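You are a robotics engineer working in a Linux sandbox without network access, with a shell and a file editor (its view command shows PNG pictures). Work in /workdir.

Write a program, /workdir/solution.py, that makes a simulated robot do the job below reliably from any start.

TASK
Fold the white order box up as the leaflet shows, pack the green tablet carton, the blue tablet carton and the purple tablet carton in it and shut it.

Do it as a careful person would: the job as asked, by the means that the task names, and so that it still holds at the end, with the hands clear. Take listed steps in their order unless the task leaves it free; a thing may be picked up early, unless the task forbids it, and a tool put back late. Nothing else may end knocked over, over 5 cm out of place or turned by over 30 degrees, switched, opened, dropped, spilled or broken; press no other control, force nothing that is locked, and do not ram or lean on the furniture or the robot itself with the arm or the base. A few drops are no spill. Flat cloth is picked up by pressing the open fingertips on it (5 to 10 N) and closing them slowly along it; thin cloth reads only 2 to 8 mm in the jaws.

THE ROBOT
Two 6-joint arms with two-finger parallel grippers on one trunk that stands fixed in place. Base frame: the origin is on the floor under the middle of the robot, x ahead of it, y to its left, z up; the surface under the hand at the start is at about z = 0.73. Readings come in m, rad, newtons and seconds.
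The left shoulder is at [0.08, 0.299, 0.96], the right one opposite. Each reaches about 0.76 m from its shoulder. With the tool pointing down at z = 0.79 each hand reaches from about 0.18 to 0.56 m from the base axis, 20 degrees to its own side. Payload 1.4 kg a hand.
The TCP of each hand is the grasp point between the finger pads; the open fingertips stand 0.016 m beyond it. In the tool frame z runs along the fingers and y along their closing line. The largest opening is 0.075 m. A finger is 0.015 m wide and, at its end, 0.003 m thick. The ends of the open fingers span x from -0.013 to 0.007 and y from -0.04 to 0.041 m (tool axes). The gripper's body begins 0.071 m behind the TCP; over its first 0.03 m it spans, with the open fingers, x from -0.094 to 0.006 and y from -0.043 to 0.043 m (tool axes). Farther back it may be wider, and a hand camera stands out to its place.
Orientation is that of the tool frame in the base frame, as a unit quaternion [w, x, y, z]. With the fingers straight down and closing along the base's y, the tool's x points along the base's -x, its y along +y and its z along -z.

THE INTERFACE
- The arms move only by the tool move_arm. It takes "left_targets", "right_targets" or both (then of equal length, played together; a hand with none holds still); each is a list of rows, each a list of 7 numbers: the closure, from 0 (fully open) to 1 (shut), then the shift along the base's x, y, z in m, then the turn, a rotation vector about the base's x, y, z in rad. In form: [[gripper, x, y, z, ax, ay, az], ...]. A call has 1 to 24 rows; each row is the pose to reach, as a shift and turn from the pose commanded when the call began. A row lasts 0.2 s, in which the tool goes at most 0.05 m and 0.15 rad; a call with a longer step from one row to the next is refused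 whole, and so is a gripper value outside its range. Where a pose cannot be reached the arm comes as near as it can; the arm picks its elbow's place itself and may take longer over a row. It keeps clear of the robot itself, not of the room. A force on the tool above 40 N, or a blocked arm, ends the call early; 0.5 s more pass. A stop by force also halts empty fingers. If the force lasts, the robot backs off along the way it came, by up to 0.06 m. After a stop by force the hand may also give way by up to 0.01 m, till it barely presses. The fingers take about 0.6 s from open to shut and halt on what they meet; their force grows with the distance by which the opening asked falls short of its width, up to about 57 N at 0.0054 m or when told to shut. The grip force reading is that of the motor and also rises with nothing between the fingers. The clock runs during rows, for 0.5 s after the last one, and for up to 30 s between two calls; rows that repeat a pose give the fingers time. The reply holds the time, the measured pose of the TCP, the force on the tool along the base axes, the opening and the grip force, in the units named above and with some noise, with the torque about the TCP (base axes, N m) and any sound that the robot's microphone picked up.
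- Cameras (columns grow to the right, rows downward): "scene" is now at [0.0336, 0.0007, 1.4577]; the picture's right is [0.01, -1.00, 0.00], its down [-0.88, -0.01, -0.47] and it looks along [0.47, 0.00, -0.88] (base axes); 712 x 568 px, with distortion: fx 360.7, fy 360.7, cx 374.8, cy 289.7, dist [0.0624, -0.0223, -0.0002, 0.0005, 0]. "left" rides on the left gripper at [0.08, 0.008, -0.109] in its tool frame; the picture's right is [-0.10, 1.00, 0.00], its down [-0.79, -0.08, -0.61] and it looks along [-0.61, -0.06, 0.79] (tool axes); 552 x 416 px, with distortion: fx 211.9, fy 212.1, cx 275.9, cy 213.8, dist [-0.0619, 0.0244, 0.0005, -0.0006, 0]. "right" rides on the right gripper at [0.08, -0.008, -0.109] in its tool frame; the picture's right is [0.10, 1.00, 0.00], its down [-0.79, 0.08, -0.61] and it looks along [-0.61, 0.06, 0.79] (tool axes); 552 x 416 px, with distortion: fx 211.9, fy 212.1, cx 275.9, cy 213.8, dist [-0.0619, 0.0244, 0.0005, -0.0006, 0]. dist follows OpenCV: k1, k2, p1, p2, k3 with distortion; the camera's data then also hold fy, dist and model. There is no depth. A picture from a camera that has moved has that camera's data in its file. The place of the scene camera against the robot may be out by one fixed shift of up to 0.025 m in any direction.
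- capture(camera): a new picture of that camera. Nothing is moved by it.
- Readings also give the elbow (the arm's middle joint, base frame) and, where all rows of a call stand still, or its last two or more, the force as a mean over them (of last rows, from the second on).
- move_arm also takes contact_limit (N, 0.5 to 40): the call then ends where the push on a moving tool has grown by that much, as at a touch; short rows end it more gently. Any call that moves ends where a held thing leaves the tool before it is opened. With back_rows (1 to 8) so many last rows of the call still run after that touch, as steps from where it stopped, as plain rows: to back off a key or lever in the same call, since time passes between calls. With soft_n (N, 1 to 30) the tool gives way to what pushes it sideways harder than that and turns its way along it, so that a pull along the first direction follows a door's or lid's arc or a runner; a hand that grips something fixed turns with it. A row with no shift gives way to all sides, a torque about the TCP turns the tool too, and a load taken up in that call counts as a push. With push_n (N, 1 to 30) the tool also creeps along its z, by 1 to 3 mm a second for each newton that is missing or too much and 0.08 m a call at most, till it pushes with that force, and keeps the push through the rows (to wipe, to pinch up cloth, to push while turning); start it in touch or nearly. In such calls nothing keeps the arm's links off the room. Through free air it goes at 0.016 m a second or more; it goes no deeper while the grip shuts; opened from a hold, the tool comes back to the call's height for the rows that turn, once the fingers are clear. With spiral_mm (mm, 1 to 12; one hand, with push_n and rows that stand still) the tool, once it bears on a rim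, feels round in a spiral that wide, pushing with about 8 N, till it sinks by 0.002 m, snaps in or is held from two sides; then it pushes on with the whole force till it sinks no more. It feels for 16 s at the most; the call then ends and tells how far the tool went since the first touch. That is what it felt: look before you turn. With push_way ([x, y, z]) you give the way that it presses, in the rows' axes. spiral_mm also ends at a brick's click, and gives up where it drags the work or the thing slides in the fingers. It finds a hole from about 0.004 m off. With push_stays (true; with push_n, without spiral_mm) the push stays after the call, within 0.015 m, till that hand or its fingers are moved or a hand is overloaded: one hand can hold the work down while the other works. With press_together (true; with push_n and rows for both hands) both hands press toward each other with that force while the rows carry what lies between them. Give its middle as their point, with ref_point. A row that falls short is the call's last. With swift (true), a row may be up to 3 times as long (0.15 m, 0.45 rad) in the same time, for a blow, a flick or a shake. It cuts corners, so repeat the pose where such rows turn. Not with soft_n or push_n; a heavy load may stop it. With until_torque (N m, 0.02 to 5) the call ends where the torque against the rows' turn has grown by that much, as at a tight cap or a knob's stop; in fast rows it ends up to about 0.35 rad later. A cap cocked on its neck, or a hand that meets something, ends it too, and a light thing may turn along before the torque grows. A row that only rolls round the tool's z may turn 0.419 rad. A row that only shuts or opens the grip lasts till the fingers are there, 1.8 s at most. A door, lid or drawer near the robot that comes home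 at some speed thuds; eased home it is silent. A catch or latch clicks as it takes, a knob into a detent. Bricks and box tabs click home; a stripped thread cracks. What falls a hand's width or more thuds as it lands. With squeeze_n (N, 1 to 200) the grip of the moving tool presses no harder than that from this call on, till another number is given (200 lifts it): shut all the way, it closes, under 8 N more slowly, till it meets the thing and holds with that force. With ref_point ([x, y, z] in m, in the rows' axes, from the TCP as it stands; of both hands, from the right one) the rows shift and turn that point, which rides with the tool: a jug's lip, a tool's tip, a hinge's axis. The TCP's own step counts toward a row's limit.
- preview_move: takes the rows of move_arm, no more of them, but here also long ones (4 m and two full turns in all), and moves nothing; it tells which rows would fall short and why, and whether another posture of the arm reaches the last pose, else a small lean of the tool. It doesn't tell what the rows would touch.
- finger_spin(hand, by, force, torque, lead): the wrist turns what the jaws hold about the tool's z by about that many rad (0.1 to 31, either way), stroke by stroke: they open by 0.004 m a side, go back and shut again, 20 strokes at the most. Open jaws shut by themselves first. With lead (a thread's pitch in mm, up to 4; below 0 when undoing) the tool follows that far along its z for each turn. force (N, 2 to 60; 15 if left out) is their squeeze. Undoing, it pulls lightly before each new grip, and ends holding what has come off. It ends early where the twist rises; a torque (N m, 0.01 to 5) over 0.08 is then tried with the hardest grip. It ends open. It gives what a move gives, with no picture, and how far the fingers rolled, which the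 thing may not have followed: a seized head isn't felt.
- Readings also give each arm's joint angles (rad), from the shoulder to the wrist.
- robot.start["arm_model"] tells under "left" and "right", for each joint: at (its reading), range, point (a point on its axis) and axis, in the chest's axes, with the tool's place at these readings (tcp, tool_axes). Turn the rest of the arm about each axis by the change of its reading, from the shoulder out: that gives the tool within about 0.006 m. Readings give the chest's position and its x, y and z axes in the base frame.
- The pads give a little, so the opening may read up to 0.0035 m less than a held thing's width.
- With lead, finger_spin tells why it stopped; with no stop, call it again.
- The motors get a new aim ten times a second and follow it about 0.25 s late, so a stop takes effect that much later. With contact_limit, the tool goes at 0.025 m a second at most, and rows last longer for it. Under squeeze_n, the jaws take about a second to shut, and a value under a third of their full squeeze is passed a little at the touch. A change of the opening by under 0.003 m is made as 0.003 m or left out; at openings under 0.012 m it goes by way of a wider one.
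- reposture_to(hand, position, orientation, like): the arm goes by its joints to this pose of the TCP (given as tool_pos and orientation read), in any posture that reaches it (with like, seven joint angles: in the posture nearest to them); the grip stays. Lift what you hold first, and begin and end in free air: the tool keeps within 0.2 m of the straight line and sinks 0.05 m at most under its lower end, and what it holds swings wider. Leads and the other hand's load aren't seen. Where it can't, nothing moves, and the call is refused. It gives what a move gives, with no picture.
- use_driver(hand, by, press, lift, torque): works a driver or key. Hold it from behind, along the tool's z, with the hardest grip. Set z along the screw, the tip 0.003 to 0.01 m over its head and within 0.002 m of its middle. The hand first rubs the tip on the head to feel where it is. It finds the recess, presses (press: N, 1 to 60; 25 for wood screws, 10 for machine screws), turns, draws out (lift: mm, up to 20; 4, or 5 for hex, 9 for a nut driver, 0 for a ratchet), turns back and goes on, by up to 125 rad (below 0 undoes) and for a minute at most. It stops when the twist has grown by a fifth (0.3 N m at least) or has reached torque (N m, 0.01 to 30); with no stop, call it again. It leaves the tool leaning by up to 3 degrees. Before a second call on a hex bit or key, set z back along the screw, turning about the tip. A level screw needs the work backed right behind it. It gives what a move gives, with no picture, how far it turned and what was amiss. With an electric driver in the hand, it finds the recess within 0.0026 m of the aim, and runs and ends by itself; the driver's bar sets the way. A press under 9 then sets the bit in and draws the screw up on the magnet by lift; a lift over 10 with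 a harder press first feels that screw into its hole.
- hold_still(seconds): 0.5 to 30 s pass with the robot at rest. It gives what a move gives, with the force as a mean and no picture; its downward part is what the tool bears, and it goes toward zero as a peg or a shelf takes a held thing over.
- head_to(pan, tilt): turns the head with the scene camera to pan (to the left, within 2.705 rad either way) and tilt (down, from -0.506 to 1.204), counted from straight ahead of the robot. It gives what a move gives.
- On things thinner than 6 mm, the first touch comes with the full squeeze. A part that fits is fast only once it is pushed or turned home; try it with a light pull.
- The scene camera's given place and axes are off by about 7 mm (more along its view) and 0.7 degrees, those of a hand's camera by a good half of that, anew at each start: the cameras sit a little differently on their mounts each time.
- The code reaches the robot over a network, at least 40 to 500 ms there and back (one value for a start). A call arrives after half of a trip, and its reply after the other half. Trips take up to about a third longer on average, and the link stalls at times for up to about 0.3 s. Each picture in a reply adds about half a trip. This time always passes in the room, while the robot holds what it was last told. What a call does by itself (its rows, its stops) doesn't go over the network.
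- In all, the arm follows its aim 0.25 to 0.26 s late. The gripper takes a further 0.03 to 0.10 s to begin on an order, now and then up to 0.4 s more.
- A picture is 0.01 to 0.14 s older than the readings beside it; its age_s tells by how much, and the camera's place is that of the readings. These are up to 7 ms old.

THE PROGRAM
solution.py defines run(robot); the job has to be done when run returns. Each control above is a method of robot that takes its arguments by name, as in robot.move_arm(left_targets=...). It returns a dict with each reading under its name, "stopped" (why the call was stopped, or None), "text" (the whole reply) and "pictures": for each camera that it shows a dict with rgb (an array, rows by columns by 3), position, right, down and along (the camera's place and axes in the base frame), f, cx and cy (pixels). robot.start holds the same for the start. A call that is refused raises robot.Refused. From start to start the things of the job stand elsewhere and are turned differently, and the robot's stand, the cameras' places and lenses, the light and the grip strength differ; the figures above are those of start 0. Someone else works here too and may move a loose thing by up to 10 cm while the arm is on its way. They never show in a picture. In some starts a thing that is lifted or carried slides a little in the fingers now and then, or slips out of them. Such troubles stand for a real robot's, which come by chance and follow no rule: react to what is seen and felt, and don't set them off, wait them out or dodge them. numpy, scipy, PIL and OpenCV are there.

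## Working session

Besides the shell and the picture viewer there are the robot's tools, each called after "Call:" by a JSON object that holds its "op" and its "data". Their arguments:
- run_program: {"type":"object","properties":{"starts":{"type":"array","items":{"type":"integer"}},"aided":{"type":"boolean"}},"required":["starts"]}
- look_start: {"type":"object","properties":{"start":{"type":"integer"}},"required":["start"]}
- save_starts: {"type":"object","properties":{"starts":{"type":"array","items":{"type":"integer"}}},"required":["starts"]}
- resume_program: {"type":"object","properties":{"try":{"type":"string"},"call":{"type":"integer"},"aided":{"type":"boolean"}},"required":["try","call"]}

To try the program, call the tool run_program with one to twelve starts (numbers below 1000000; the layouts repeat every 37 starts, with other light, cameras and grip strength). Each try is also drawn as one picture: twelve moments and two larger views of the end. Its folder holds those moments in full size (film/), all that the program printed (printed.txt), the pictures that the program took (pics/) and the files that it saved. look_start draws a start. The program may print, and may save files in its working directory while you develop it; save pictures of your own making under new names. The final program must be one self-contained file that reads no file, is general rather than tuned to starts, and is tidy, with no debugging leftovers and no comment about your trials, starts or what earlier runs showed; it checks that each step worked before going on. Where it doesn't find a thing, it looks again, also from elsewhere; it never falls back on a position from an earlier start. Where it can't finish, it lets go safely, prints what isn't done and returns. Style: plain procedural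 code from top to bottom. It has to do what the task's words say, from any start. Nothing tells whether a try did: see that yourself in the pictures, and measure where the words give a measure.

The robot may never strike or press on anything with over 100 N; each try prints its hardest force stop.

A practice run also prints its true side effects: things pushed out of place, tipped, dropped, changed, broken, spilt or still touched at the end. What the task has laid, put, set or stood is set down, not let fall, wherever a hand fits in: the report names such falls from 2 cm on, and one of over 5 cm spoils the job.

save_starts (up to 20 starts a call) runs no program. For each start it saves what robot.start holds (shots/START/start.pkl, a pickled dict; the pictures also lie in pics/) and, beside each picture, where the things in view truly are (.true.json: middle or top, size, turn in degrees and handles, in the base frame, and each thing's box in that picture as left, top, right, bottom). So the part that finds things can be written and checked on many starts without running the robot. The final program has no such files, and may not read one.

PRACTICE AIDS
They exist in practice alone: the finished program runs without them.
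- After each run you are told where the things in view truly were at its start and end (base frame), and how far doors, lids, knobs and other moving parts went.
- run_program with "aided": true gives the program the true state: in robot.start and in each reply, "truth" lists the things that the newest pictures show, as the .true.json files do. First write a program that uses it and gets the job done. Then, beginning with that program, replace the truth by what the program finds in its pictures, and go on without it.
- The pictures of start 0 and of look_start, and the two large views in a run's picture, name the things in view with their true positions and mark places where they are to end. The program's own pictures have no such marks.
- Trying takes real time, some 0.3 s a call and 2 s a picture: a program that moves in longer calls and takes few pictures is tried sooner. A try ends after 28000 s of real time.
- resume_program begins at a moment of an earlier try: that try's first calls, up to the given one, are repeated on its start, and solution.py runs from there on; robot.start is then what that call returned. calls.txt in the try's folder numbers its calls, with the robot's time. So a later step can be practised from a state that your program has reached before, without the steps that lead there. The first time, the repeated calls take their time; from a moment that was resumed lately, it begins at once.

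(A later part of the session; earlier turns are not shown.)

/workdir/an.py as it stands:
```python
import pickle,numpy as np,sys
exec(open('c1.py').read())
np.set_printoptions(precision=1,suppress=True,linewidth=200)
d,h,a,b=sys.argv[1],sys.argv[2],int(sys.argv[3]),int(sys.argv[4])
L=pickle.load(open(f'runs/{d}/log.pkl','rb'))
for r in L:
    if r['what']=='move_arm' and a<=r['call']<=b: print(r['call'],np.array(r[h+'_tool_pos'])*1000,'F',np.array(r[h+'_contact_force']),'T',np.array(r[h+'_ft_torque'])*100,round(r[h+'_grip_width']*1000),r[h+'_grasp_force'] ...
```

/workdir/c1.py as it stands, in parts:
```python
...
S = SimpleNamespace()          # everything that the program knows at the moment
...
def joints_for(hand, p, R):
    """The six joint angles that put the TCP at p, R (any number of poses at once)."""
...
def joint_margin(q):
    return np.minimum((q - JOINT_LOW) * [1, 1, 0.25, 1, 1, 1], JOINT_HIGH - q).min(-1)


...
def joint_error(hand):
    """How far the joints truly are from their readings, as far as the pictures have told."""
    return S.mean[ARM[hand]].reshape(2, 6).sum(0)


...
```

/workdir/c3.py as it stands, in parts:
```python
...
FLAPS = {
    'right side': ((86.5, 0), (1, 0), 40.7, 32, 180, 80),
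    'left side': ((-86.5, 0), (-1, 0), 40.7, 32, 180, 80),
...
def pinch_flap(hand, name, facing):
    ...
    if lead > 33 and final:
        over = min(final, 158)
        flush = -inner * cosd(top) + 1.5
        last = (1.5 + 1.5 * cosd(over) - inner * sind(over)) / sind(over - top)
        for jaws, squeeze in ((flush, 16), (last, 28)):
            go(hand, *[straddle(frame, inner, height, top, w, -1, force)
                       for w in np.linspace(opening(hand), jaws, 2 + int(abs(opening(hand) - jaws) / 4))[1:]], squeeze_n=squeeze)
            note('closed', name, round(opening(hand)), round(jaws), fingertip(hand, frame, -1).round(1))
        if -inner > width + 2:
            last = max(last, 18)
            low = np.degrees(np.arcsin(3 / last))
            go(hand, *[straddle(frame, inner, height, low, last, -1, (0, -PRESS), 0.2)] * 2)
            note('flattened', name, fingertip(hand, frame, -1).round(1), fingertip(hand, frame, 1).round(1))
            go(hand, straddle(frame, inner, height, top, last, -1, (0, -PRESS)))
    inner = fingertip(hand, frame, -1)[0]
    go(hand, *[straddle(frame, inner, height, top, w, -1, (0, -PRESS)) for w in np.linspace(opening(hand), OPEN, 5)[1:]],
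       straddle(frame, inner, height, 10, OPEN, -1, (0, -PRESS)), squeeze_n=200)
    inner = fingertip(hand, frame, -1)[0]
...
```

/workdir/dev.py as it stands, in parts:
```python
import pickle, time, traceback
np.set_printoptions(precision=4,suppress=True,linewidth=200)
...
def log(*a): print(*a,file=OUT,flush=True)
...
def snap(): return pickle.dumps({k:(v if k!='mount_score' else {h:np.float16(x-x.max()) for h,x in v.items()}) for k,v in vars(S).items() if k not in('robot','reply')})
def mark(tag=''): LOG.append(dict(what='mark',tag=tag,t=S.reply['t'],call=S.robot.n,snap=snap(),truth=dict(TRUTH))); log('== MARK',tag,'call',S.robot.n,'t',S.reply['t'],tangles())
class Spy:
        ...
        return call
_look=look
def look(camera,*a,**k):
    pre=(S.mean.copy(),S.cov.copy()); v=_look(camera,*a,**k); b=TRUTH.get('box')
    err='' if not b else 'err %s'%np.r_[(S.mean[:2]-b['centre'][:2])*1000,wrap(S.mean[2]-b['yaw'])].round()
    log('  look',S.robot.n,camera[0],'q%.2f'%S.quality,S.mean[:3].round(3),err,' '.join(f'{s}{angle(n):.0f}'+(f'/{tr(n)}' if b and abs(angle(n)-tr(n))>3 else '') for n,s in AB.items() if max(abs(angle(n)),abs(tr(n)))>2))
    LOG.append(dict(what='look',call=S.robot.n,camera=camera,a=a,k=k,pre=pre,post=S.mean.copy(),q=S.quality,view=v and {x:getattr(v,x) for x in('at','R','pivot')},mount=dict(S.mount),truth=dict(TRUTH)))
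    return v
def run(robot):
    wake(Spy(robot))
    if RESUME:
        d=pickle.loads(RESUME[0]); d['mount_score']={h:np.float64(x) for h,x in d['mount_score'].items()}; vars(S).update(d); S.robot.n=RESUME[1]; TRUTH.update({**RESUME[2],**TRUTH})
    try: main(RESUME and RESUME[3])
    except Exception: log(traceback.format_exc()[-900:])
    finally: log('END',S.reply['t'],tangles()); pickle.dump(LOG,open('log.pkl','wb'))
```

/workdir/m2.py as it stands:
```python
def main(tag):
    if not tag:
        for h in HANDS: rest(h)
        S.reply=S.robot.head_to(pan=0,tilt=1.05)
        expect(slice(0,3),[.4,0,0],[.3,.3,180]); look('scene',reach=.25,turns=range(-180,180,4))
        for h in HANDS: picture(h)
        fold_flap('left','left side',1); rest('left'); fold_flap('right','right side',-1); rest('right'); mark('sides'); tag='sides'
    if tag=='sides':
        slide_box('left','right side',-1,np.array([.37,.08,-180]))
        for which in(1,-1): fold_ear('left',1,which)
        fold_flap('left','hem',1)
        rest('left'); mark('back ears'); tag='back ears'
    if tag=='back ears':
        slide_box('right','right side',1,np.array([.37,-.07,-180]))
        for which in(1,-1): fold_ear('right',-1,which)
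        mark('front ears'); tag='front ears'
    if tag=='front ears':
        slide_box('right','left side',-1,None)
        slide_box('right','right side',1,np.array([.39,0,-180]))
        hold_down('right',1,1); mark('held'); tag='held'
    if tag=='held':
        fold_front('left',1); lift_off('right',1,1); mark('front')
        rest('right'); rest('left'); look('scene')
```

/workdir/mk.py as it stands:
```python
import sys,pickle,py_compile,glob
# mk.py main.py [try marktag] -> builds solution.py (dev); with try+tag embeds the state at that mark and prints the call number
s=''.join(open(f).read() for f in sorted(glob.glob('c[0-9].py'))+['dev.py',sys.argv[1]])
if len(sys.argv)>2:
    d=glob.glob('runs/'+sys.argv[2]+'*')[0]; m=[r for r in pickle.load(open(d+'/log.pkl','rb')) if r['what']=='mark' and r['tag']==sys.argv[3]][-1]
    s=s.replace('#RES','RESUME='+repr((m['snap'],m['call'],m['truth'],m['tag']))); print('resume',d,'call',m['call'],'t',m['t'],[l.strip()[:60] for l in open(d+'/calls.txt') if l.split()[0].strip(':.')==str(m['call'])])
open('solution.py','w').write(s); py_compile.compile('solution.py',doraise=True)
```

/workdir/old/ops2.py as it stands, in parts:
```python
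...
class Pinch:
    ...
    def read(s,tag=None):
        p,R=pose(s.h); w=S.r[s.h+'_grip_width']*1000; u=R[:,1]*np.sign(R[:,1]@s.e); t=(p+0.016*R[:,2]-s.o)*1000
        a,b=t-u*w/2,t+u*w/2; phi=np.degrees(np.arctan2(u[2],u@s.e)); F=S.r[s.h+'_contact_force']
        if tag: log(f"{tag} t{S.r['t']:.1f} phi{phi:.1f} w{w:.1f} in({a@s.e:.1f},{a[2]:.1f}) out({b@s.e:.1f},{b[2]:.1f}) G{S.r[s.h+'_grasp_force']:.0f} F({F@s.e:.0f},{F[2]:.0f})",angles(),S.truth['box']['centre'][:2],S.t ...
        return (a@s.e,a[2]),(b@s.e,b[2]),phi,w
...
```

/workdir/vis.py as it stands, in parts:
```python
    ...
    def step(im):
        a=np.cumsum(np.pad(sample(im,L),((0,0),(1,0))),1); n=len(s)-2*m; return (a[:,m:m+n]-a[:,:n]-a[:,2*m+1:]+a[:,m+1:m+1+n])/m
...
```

Call:
{"op": "run_program", "data": {"starts": [4], "aided": true}}

```text
start 4: the program ran to its end; ended at 312 s after 215 calls; force stops 3, the hardest at 40 N; side effects: none; picture: runs/031_start4/film.png
truly, at the start (base frame, m): white order box middle [0.359, 0.01, 0.731], turned -93.0 degrees; green tablet carton middle [0.303, 0.261, 0.738], turned -142.0 degrees; white order box inside top [0.361, 0.01, 0.733], turned -93.0 degrees; blue tablet carton middle [0.516, 0.186, 0.738], turned -15.0 degrees; purple tablet carton middle [0.472, -0.189, 0.738], turned 132.0 degrees; white order box right front ear middle [0.275, -0.093, 0.731], turned to -0.0 degrees (shut 90.0, open 0.0); white order box right side middle [0.354, -0.097, 0.731], turned to 0.0 degrees (shut 90.0, open 0.0); white order box right back ear middle [0.43, -0.1, 0.731], turned to 0.0 degrees (shut 90.0, open 0.0); white order box front wall middle [0.282, 0.014, 0.731], turned to -0.0 degrees (shut 90.0, open 0.0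); white order box wall top middle [0.258, 0.015, 0.731], turned to -0.0 degrees (shut 90.0, open 0.0); white order box inner wall middle [0.234, 0.016, 0.731], turned to 0.0 degrees (shut 90.0, open 0.0); white order box back wall middle [0.436, 0.006, 0.731], turned to -0.0 degrees (shut 90.0, open 0.0); white order box left front ear middle [0.286, 0.121, 0.731], turned to -0.0 degrees (shut 90.0, open 0.0); white order box left side middle [0.364, 0.117, 0.731], turned to 0.0 degrees (shut 90.0, open 0.0); white order box right lid wing middle [0.506, -0.094, 0.731], turned to 0.0 degrees (shut 90.0, open 0.0); white order box lid middle [0.508, 0.003, 0.731], turned to -0.0 degrees (shut 90.0, open 0.0)
truly, at the end (base frame, m): white order box middle [0.368, -0.056, 0.731], turned -103.0 degrees; green tablet carton middle [0.303, 0.261, 0.738], turned -142.0 degrees; white order box inside top [0.37, -0.057, 0.733], turned -103.0 degrees; blue tablet carton middle [0.516, 0.186, 0.738], turned -15.0 degrees; purple tablet carton middle [0.498, -0.294, 0.738], turned 163.0 degrees; white order box left front ear middle [0.316, 0.064, 0.74], turned to -1.9 degrees (shut 90.0, open 0.0); white order box inner wall middle [0.247, -0.028, 0.732], turned to 0.0 degrees (shut 90.0, open 0.0); white order box wall top middle [0.27, -0.033, 0.732], turned to -0.1 degrees (shut 90.0, open 0.0); white order box front wall middle [0.293, -0.039, 0.732], turned to 0.4 degrees (shut 90.0, open 0.0); white order box left side middle [0.393, 0.046, 0.741], turned to 28.2 degrees (shut 90.0, open 0.0); white order box left back ear middle [0.467, 0.028, 0.741], turned to -0.1 degrees (shut 90.0, open 0.0); white order box back wall middle [0.444, -0.074, 0.732], turned to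 0.1 degrees (shut 90.0, open 0.0); white order box left lid wing middle [0.538, 0.003, 0.732], turned to 0.3 degrees (shut 90.0, open 0.0); white order box right back ear middle [0.422, -0.163, 0.751], turned to -1.1 degrees (shut 90.0, open 0.0); white order box lid middle [0.514, -0.091, 0.732], turned to -0.2 degrees (shut 90.0, open 0.0); white order box right lid wing middle [0.494, -0.186, 0.732], turned to 0.1 degrees (shut 90.0, open 0.0)
truly, parts that move: white order box right front ear turns from 90 (shut) to 0 (open) degrees: -0 at the start, -9.9 to 0.4 on the way, -1.1 at the end; white order box right side turns from 90 (shut) to 0 (open) degrees: 0 at the start, 0 to 142.1 on the way, 76.9 at the end; white order box right back ear turns from 90 (shut) to 0 (open) degrees: 0 at the start, -10.1 to 0.7 on the way, -1.1 at the end; white order box front wall turns from 90 (shut) to 0 (open) degrees: -0 at the start, -0 to 0.9 on the way, 0.4 at the end; white order box wall top turns from 90 (shut) to 0 (open) degrees: -0 at the start, -0.1 to -0 on the way, -0.1 at the end; white order box inner wall turns from 90 (shut) to 0 (open) degrees: 0 at the start, 0 to 0 on the way, 0 at the end; white order box back wall turns from 90 (shut) to 0 (open) degrees: -0 at the start, -0.1 to 0.5 on the way, 0.1 at the end; white order box left front ear turns from 90 (shut) to 0 (open) degrees: -0 at the start, -15.5 to -0 on the way, -1.9 at the end
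```

```bash
cd /workdir && cut -c1-170 runs/031_start4/log.txt | grep -v "^      [0-9]* \(right\|left\)" | sed 's/\[ *0\.[0-9]* .*\] err/err/'
```

```text
  look 5 s q0.86 err [-18.  11.   0.] 
  look 12 l q0.89 err [-1.  1.  0.] 
      down -25.9 2.1 outer [48.9 -0.6] tilt -2.1
      tilted left side=3 50 58 [-26.1   3.8]
  look 22 l q0.90 err [-0.  2.  1.] Ls5
      down -28.2 1.4 outer [46.  -1.8] tilt -2.5
      tilted left side=18 52 59 [-26.7   2.6]
  look 32 l q0.88 err [1. 3. 0.] Ls20
      down -26.0 0.6 outer [48.9  2.1] tilt 1.1
      tilted left side=66 52 54 [-33.5   2.8]
      closed left side=44 37 24 [-28.2   2.8]
      closed left side=48 27 12 [-29.2   9.6]
  look 44 l q0.87 err [0. 6. 0.] Ls27/23
      down -29.6 0.1 outer [45.2  0.8] tilt 0.6
      tilted left side=80 50 51 [-34.6   2.9]
      closed left side=114 26 27 [-32.2   3.1]
      closed left side=137 15 14 [-30.7   3.2]
   !! 52 70.0 stopped in row 2 (left hand): the force on the tool passed its limit at 40 N (the readings []
   !! 53 70.8  ['left hand out of reach, approached as far as the arm can: row 1 (row 1: joint 4 at its end (1 is at the shoulder); short by 0.013 m and 0.07 rad)']
  look 58 l q0.77 err [ 1.  2. -0.] Ls70
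      down -48.5 -0.7 outer [25.6  0.2] tilt 0.7
   !! 63 82.2  ['left hand out of reach, approached as far as the arm can: row 6 (row 6: joint 4 at its end (1 is at the shoulder); short by 0.023 m and 0.087 rad)']
  look 67 l q0.82 err [0. 1. 1.] Ls70
      down -55.5 -1.5 outer [19.3 -1.7] tilt -0.1
   !! 72 92.9  ["left hand out of reach, approached as far as the arm can: row 4 (row 4: the arm can't take that pose from this posture; short by 0.011 m and 0.017 rad"]
  look 76 l q0.86 err [2. 0. 1.] Ls68
      down -47.0 -0.5 outer [27.8  1. ] tilt 1.2
   !! 81 104.6 stopped in row 6 (left hand): the arm was blocked (hand on something outside); the command ["left hand out of reach, approached as far as the arm can: row 
  look 85 l q0.82 err [ 1.  2. -0.] Ls71
      down -50.3 -0.5 outer [24.6  0.3] tilt 0.6
      tilted left side=127 42 43 [-47.3   0.5]
      closed left side=117 45 44 [-49.2   3.8]
      closed left side=137 24 23 [-33.6   0.6]
      flattened left side=126 [-28.8   1.5] [-4.9  5.7]
  look 99 l q0.78 err [3. 2. 0.] Ls80/76
  look 103 r q0.91 err [2. 1. 0.] Ls79
      down -28.5 3.8 outer [46.2  0.8] tilt -2.3
      tilted right side=17 54 60 [-29.    5.8]
  look 113 r q0.91 err [ 2. -1.  0.] Rs21/17 Ls78
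      down -30.5 2.3 outer [44.4  2.7] tilt 0.3
      tilted right side=69 54 56 [-32.4   5. ]
      closed right side=49 37 27 [-24.1   5. ]
      closed right side=52 31 14 [-21.8   9.3]
   !! 121 165.2 stopped in row 4 (right hand): the force on the tool passed its limit at 40 N (the reading []
  look 125 r q0.84 err [ 2. -1. -0.] Rs34 Ls78
      down -34.3 2.0 outer [40.7  2.4] tilt 0.3
      tilted right side=101 43 44 [-39.2   4.5]
      closed right side=117 32 31 [-39.5   4.5]
      closed right side=140 17 16 [-35.2   5.6]
  look 137 r q0.90 err [ 2.  0. -0.] Rs72 Ls77
      down -46.5 2.5 outer [28.1  3.4] tilt 0.7
      tilted right side=121 40 39 [-56.8   4.7]
      closed right side=121 40 41 [-56.4   5.1]
      closed right side=142 23 22 [-49.8   6.6]
      flattened right side=135 [-34.9   4. ] [-13.2   8. ]
  look 150 r q0.88 err [ 2. -1.  0.] Rs82/78 Ls77
== MARK sides call 151 t 206.5 Rs78 Ls76
  look 155 l q0.90 err [2. 0. 0.] Rs81/78 Ls77
      gripped right side=78 0.0
  look 163 l q0.15 err [  0. 153. -77.] Rs81/77 Ls77/72
  look 166 l q0.27 err [  0. 153. -77.] Rs81/77 Ls77/72
  look 178 l q0.26 err [ 11. 145. -75.] Rs81/77 Ls77/72 Rbe99/-1
  look 181 l q0.20 err [ 11. 145. -75.] Rs81/77 Ls77/72 Rbe99/-1
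  look 193 l q0.19 err [  2. 136. -77.] Rs81/77 Ls77/28 Rbe99/-1
  look 196 l q0.14 err [  2. 136. -77.] Rs81/77 Ls77/28 Rbe99/-1
      down -26.5 -1.3 outer [48.3 -3.5] tilt -1.6
      tilted hem=0 52 60 [-20.8  -1.9]
  look 206 l q0.18 err [  2. 136. -77.] Rs81/77 Ls77/28 Rbe99/-1 wt50/0 iw34/0
== MARK back ears call 207 t 299.7 Rs77 Ls28
  look 211 r q0.11 err [  2. 136. -77.] Rs81/77 Ls77/28 Rbe99/-1 wt50/0 iw34/0
      gripped right side=77 0.0
   !! 215 312.4 stopped in row 3 (right hand): the force on the tool passed its limit at 40 N (the reading []
  File "solution.py", line 979, in main
    slide_box('right','right side',1,np.array([.37,-.07,-180]))
    ~~~~~~~~~^^^^^^^^^^^^^^^^^^^^^^^^^^^^^^^^^^^^^^^^^^^^^^^^^^
  File "solution.py", line 832, in slide_box
    go(hand, *[wall_grip(between(box, goal, k / count), name, facing, 18, 0) for k in range(1, count + 1)],
    ~~^^^^^^^^^^^^^^^^^^^^^^^^^^^^^^^^^^^^^^^^^^^^^^^^^^^^^^^^^^^^^^^^^^^^^^^^^^^^^^^^^^^^^^^^^^^^^^^^^^^^^
       wall_grip(goal, name, facing, 17, 0))
       ^^^^^^^^^^^^^^^^^^^^^^^^^^^^^^^^^^^^^
  File "solution.py", line 235, in go
    move({hand: path}, **options)
    ~~~~^^^^^^^^^^^^^^^^^^^^^^^^^
  File "solution.py", line 228, in move
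    raise Halted(S.reply['stopped'] or 'out of reach')
<run_path>.Halted: stopped in row 3 (right hand): the force on the tool passed its limit at 40 N (the readings are from after the stop); the commanded pose is now the mea

END 312.4 Rs77 Ls28 Lfe-2
```

```bash
cd /workdir
python3 - <<'E'
s=open('c3.py').read()
s=s.replace("40.7, 32, 180, 80","40.7, 32, 150, 66")
s=s.replace("        if -inner > width + 2:\n","        if final > over:\n")
open('c3.py','w').write(s)
s=open('dev.py').read()
s=s.replace("_look=look\n","""_cf=command_for
def command_for(hand,w):
    q=joints_for(hand,w.p,w.R)-joint_error(hand)
    if joint_margin(q)<0 and getattr(Spy,'warned',0)!=S.robot.n: Spy.warned=S.robot.n; log('   RANGE',S.robot.n,hand,q.round(2))
    return _cf(hand,w)
_look=look
""")
s=s.replace("S.mean[:3].round(3),err,","err or S.mean[:3].round(3),")
s=s.replace("'call',S.robot.n,'t',S.reply['t'],","'call',S.robot.n,'t',S.reply['t'],S.mean[:3].round(3),")
s=s.replace("traceback.format_exc()[-900:]","'Error '+' < '.join(f'{f.name}:{f.lineno}' for f in traceback.extract_tb(sys.exc_info()[2])[::-1])+' '+repr(sys.exc_info()[1])[:200]").replace("import pickle,","import sys, pickle,")
open('dev.py','w').write(s)
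E
python3 mk.py m2.py && python3 mock.py 4; python3 mk.py m2.py 029_start4 'front ears'
```

```text
mock ok 0 warnings 131 calls 262 s
resume runs/029_start4 call 271 t 399.1 ['271 399.1 s capture']
```

Call:
{"op": "resume_program", "data": {"try": "029_start4", "call": 271, "aided": true}}

```text
start 4: the program ran to its end; ended at 468 s after 49 calls; force stops 0; side effects: none; picture: runs/032_start4/film.png
truly, at the start (base frame, m): white order box middle [0.359, 0.01, 0.731], turned -93.0 degrees; green tablet carton middle [0.303, 0.261, 0.738], turned -142.0 degrees; white order box inside top [0.361, 0.01, 0.733], turned -93.0 degrees; blue tablet carton middle [0.516, 0.186, 0.738], turned -15.0 degrees; purple tablet carton middle [0.472, -0.189, 0.738], turned 132.0 degrees; white order box right front ear middle [0.275, -0.093, 0.731], turned to -0.0 degrees (shut 90.0, open 0.0); white order box right side middle [0.354, -0.097, 0.731], turned to 0.0 degrees (shut 90.0, open 0.0); white order box right back ear middle [0.43, -0.1, 0.731], turned to 0.0 degrees (shut 90.0, open 0.0); white order box front wall middle [0.282, 0.014, 0.731], turned to -0.0 degrees (shut 90.0, open 0.0); white order box wall top middle [0.258, 0.015, 0.731], turned to -0.0 degrees (shut 90.0, open 0.0); white order box inner wall middle [0.234, 0.016, 0.731], turned to 0.0 degrees (shut 90.0, open 0.0); white order box back wall middle [0.436, 0.006, 0.731], turned to -0.0 degrees (shut 90.0, open 0.0); white order box left front ear middle [0.286, 0.121, 0.731], turned to -0.0 degrees (shut 90.0, open 0.0); white order box left side middle [0.364, 0.117, 0.731], turned to 0.0 degrees (shut 90.0, open 0.0); white order box right lid wing middle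 [0.506, -0.094, 0.731], turned to 0.0 degrees (shut 90.0, open 0.0); white order box lid middle [0.508, 0.003, 0.731], turned to -0.0 degrees (shut 90.0, open 0.0)
truly, at the end (base frame, m): white order box middle [0.383, -0.045, 0.731], turned -178.0 degrees; green tablet carton middle [0.302, 0.263, 0.738], turned -144.0 degrees; white order box inside top [0.383, -0.047, 0.733], turned -178.0 degrees; blue tablet carton middle [0.522, 0.226, 0.738], turned -4.0 degrees; purple tablet carton middle [0.463, -0.307, 0.738], turned -136.0 degrees; grooved post middle [0.393, -0.374, 0.794], turned -90.0 degrees; grooved post middle [0.393, -0.43, 0.794], turned -90.0 degrees; grooved post middle [0.393, -0.486, 0.794], turned -90.0 degrees; peg board middle [0.393, -0.43, 0.744], turned -90.0 degrees; white order box lid flap middle [0.39, -0.262, 0.732], turned to -0.0 degrees (shut 90.0, open 0.0); white order box right lid wing middle [0.291, -0.2, 0.732], turned to 0.4 degrees (shut 90.0, open 0.0); white order box lid middle [0.388, -0.194, 0.732], turned to -0.0 degrees (shut 90.0, open 0.0); battery middle [0.503, -0.423, 0.755], turned -90.0 degrees; battery middle [0.503, -0.485, 0.755], turned -90.0 degrees; white order box right back ear middle [0.314, -0.102, 0.759], turned to 87.2 degrees (shut 90.0, open 0.0); white order box back wall middle [0.386, -0.122, 0.732], turned to 0.0 degrees (shut 90.0, open 0.0)
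truly, parts that move: white order box right front ear turns from 90 (shut) to 0 (open) degrees: -0 at the start, -0 to 162.1 on the way, 105.5 at the end; white order box right side turns from 90 (shut) to 0 (open) degrees: 0 at the start, 0 to 89.6 on the way, 70.2 at the end; white order box right back ear turns from 90 (shut) to 0 (open) degrees: 0 at the start, 0 to 170.6 on the way, 87.2 at the end; white order box front wall turns from 90 (shut) to 0 (open) degrees: -0 at the start, -0.2 to 100.2 on the way, 92.3 at the end; white order box wall top turns from 90 (shut) to 0 (open) degrees: -0 at the start, -0 to 59.8 on the way, 41.7 at the end; white order box inner wall turns from 90 (shut) to 0 (open) degrees: 0 at the start, 0 to 13.8 on the way, 6.2 at the end; white order box back wall turns from 90 (shut) to 0 (open) degrees: -0 at the start, -0.5 to 0.3 on the way, 0 at the end; white order box left front ear turns from 90 (shut) to 0 (open) degrees: -0 at the start, -0.8 to 172 on the way, 105.2 at the end
```

```bash
cd /workdir && cut -c1-170 runs/032_start4/log.txt
```

```text
  look 274 r q0.61 err [12. -0.  0.] Rs70/55 Ls70/55 Rfe77/82 Lfe94/90 Rbe88 Lbe89/86 wt10/16 iw9/2
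      gripped left side=89 2.1
  look 281 r q0.72 err [11. -4. -0.] Rs70/55 Ls71 Rfe77/82 Lfe93/90 Rbe88 Lbe89 wt10/16 iw9/2
  look 284 r q0.81 err [ 8. -2. -1.] Rs65/55 Ls71 Rfe78/82 Lfe93 Rbe88 Lbe89 wt12/16 iw7/2
      gripped right side=89 2.2
  look 291 r q0.79 err [10. -2.  0.] Rs66/71 Ls71 Rfe78/82 Lfe92/89 Rbe89 Lbe88 wt13/16 iw7/2
  look 294 r q0.80 err [10. -2.  0.] Rs69 Ls71 Rfe78/82 Lfe92/89 Rbe88 Lbe88 wt14 iw8/2
== MARK held call 296 t 433.9 [   0.391   -0.002 -179.663] Rs71 Ls71 Rfe82 Lfe89 Rbe87 Lbe86 wt16 iw2
  look 299 l q0.84 err [6. 0. 0.] Rs70 Ls71 Rfe79/82 Lfe92/89 Rbe88 Lbe88 wt14 iw7/2
      [ 0. -3.  1.] 0 [ 1.  2. -1.] Rs71 Ls71 Rfe82 Lfe89 Rbe87 Lbe86 wt16 iw2
      [ 0. -2.  1.] 0 [ 1.  4. -0.] Rs71 Ls71 Rfe82 Lfe89 Rbe87 Lbe86 fw4 wt30 iw7
      [0. 1. 2.] 0 [-1.  2. -4.] Rs71 Ls71 Rfe82 Lfe89 Rbe87 Lbe86 fw20 wt37 iw10
      [1. 2. 1.] 30 [ 1.  3. -2.] Rs71 Ls71 Rfe82 Lfe89 Rbe87 Lbe86 fw45 wt36 iw9
      [ 1.  2. -2.] 52 [-1.  2. -2.] Rs71 Ls71 Rfe82 Lfe89 Rbe87 Lbe86 fw60 wt35 iw9
      [ 0.  1. -5.] 55 [-2.  2.  1.] Rs71 Ls71 Rfe82 Lfe89 Rbe87 Lbe86 fw72 wt35 iw9
      [-1.  3. -4.] 55 [-2.  2.  4.] Rs70 Ls71 Rfe90 Lfe89 Rbe87 Lbe86 fw83 wt37 iw10
      [-2.  3. -5.] 50 [0. 2. 6.] Rs72 Ls72 Rfe108 Lfe108 Rbe87 Lbe86 fw95 wt37 iw9
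      [-2.  4. -8.] 43 [-1.  2.  9.] Rs73 Ls73 Rfe119 Lfe120 Rbe87 Lbe86 fw97 wt48 iw13
      [ -2.   6. -15.] 38 [-3.  6. 15.] Rs73 Ls74 Rfe128 Lfe125 Rbe87 Lbe86 fw98 wt52 iw13
      [ -3.   7. -23.] 31 [-2.  6. 18.] Rs73 Ls74 Rfe128 Lfe126 Rbe87 Lbe86 fw98 wt53 iw14
      [ -3.  10. -28.] 22 [-2.  4. 18.] Rs73 Ls74 Rfe132 Lfe130 Rbe87 Lbe86 fw99 wt55 iw13
      [ -3.  17. -30.] 11 [-3.  2. 17.] Rs72 Ls74 Rfe138 Lfe136 Rbe87 Lbe86 fw100 wt58 iw9
      0 Rs74 Ls73 Rfe139 Lfe140 Rbe87 Lbe86 fw100 wt60 iw10
== MARK pinched call 314 t 455.2 [   0.387    0.    -179.642] Rs74 Ls73 Rfe139 Lfe140 Rbe87 Lbe86 fw100 wt60 iw10
      Rs70 Ls70 Rfe113 Lfe113 Rbe87 Lbe86 fw96 wt42 iw6
== MARK front call 316 t 459.1 [   0.387    0.    -179.642] Rs70 Ls70 Rfe109 Lfe109 Rbe87 Lbe86 fw94 wt42 iw6
  look 320 s q0.25 err [ 4. 45. -2.] Rs70 Ls71 Rfe79/106 Lfe92/105 Rbe88 Lbe88 fw0/92 wt14/42 iw7
END 467.7 Rs70 Ls71 Rfe106 Lfe105 Rbe87 Lbe86 fw92 wt42 iw6
```

```bash
cd /workdir && python3 an.py 032_start4 right 294 320 'front wall' | cut -c1-90 | sed -n '1,3p;17,30p'; python3 - <<'E'
import pickle
L=pickle.load(open('/workdir/runs/032_start4/log.pkl','rb'))
for r in L:
    if r['what'] in('mark','look') and r['call']>293: print(r['what'],r['call'],r['truth']['box']['centre'])
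E
```

```text
295 [364.6 -36.8 750.9] F [-1.9 -1.1  0.4] T [-1. -2.  4.] 0 39.5 [0]
296 [374.5 -35.8 740.3] F [-0.7 -1.7 15.3] T [11.  4.  8.] 0 39.1 [0]
297 [374.6 -35.9 740.2] F [ 0.1 -2.6 17.1] T [ 4. -2.  3.] 0 38.7 [0]
313 [374.6 -35.7 740.1] F [-1.5 -0.4 16.1] T [12.  0.  1.] 0 39.3 [100]
314 [374.6 -35.7 740.1] F [-0.5 -2.7 17.1] T [ 7.  3. -2.] 0 39.3 [100]
315 [374.5 -35.6 740.2] F [-0.5 -2.6 17.7] T [10. -3. -1.] 0 39.6 [96]
316 [366.1 -54.1 796.6] F [ 1.3  0.2 -0.9] T [ 0. -4.  0.] 0 39.2 [94]
317 [ 260.6 -378.4  933.4] F [0.9 0.1 0. ] T [ 1. -1.  2.] 75 0.1 [92]
318 [ 260.2 -378.6  933.3] F [ 1.3 -0.9  0.5] T [ 1. -3.  0.] 75 0.1 [92]
look 294 [0.381, 0.0, 0.731]
mark 296 [0.381, 0.0, 0.731]
look 299 [0.381, 0.0, 0.731]
mark 314 [0.381, 0.0, 0.731]
mark 316 [0.381, -0.003, 0.731]
look 320 [0.383, -0.045, 0.731]
```

```bash
cd /workdir && wc -l c1.py c2.py c3.py dev.py m2.py mk.py mock.py an.py
```

```text
  253 c1.py
  389 c2.py
  283 c3.py
   45 dev.py
   23 m2.py
    7 mk.py
   34 mock.py
    7 an.py
 1041 total
```

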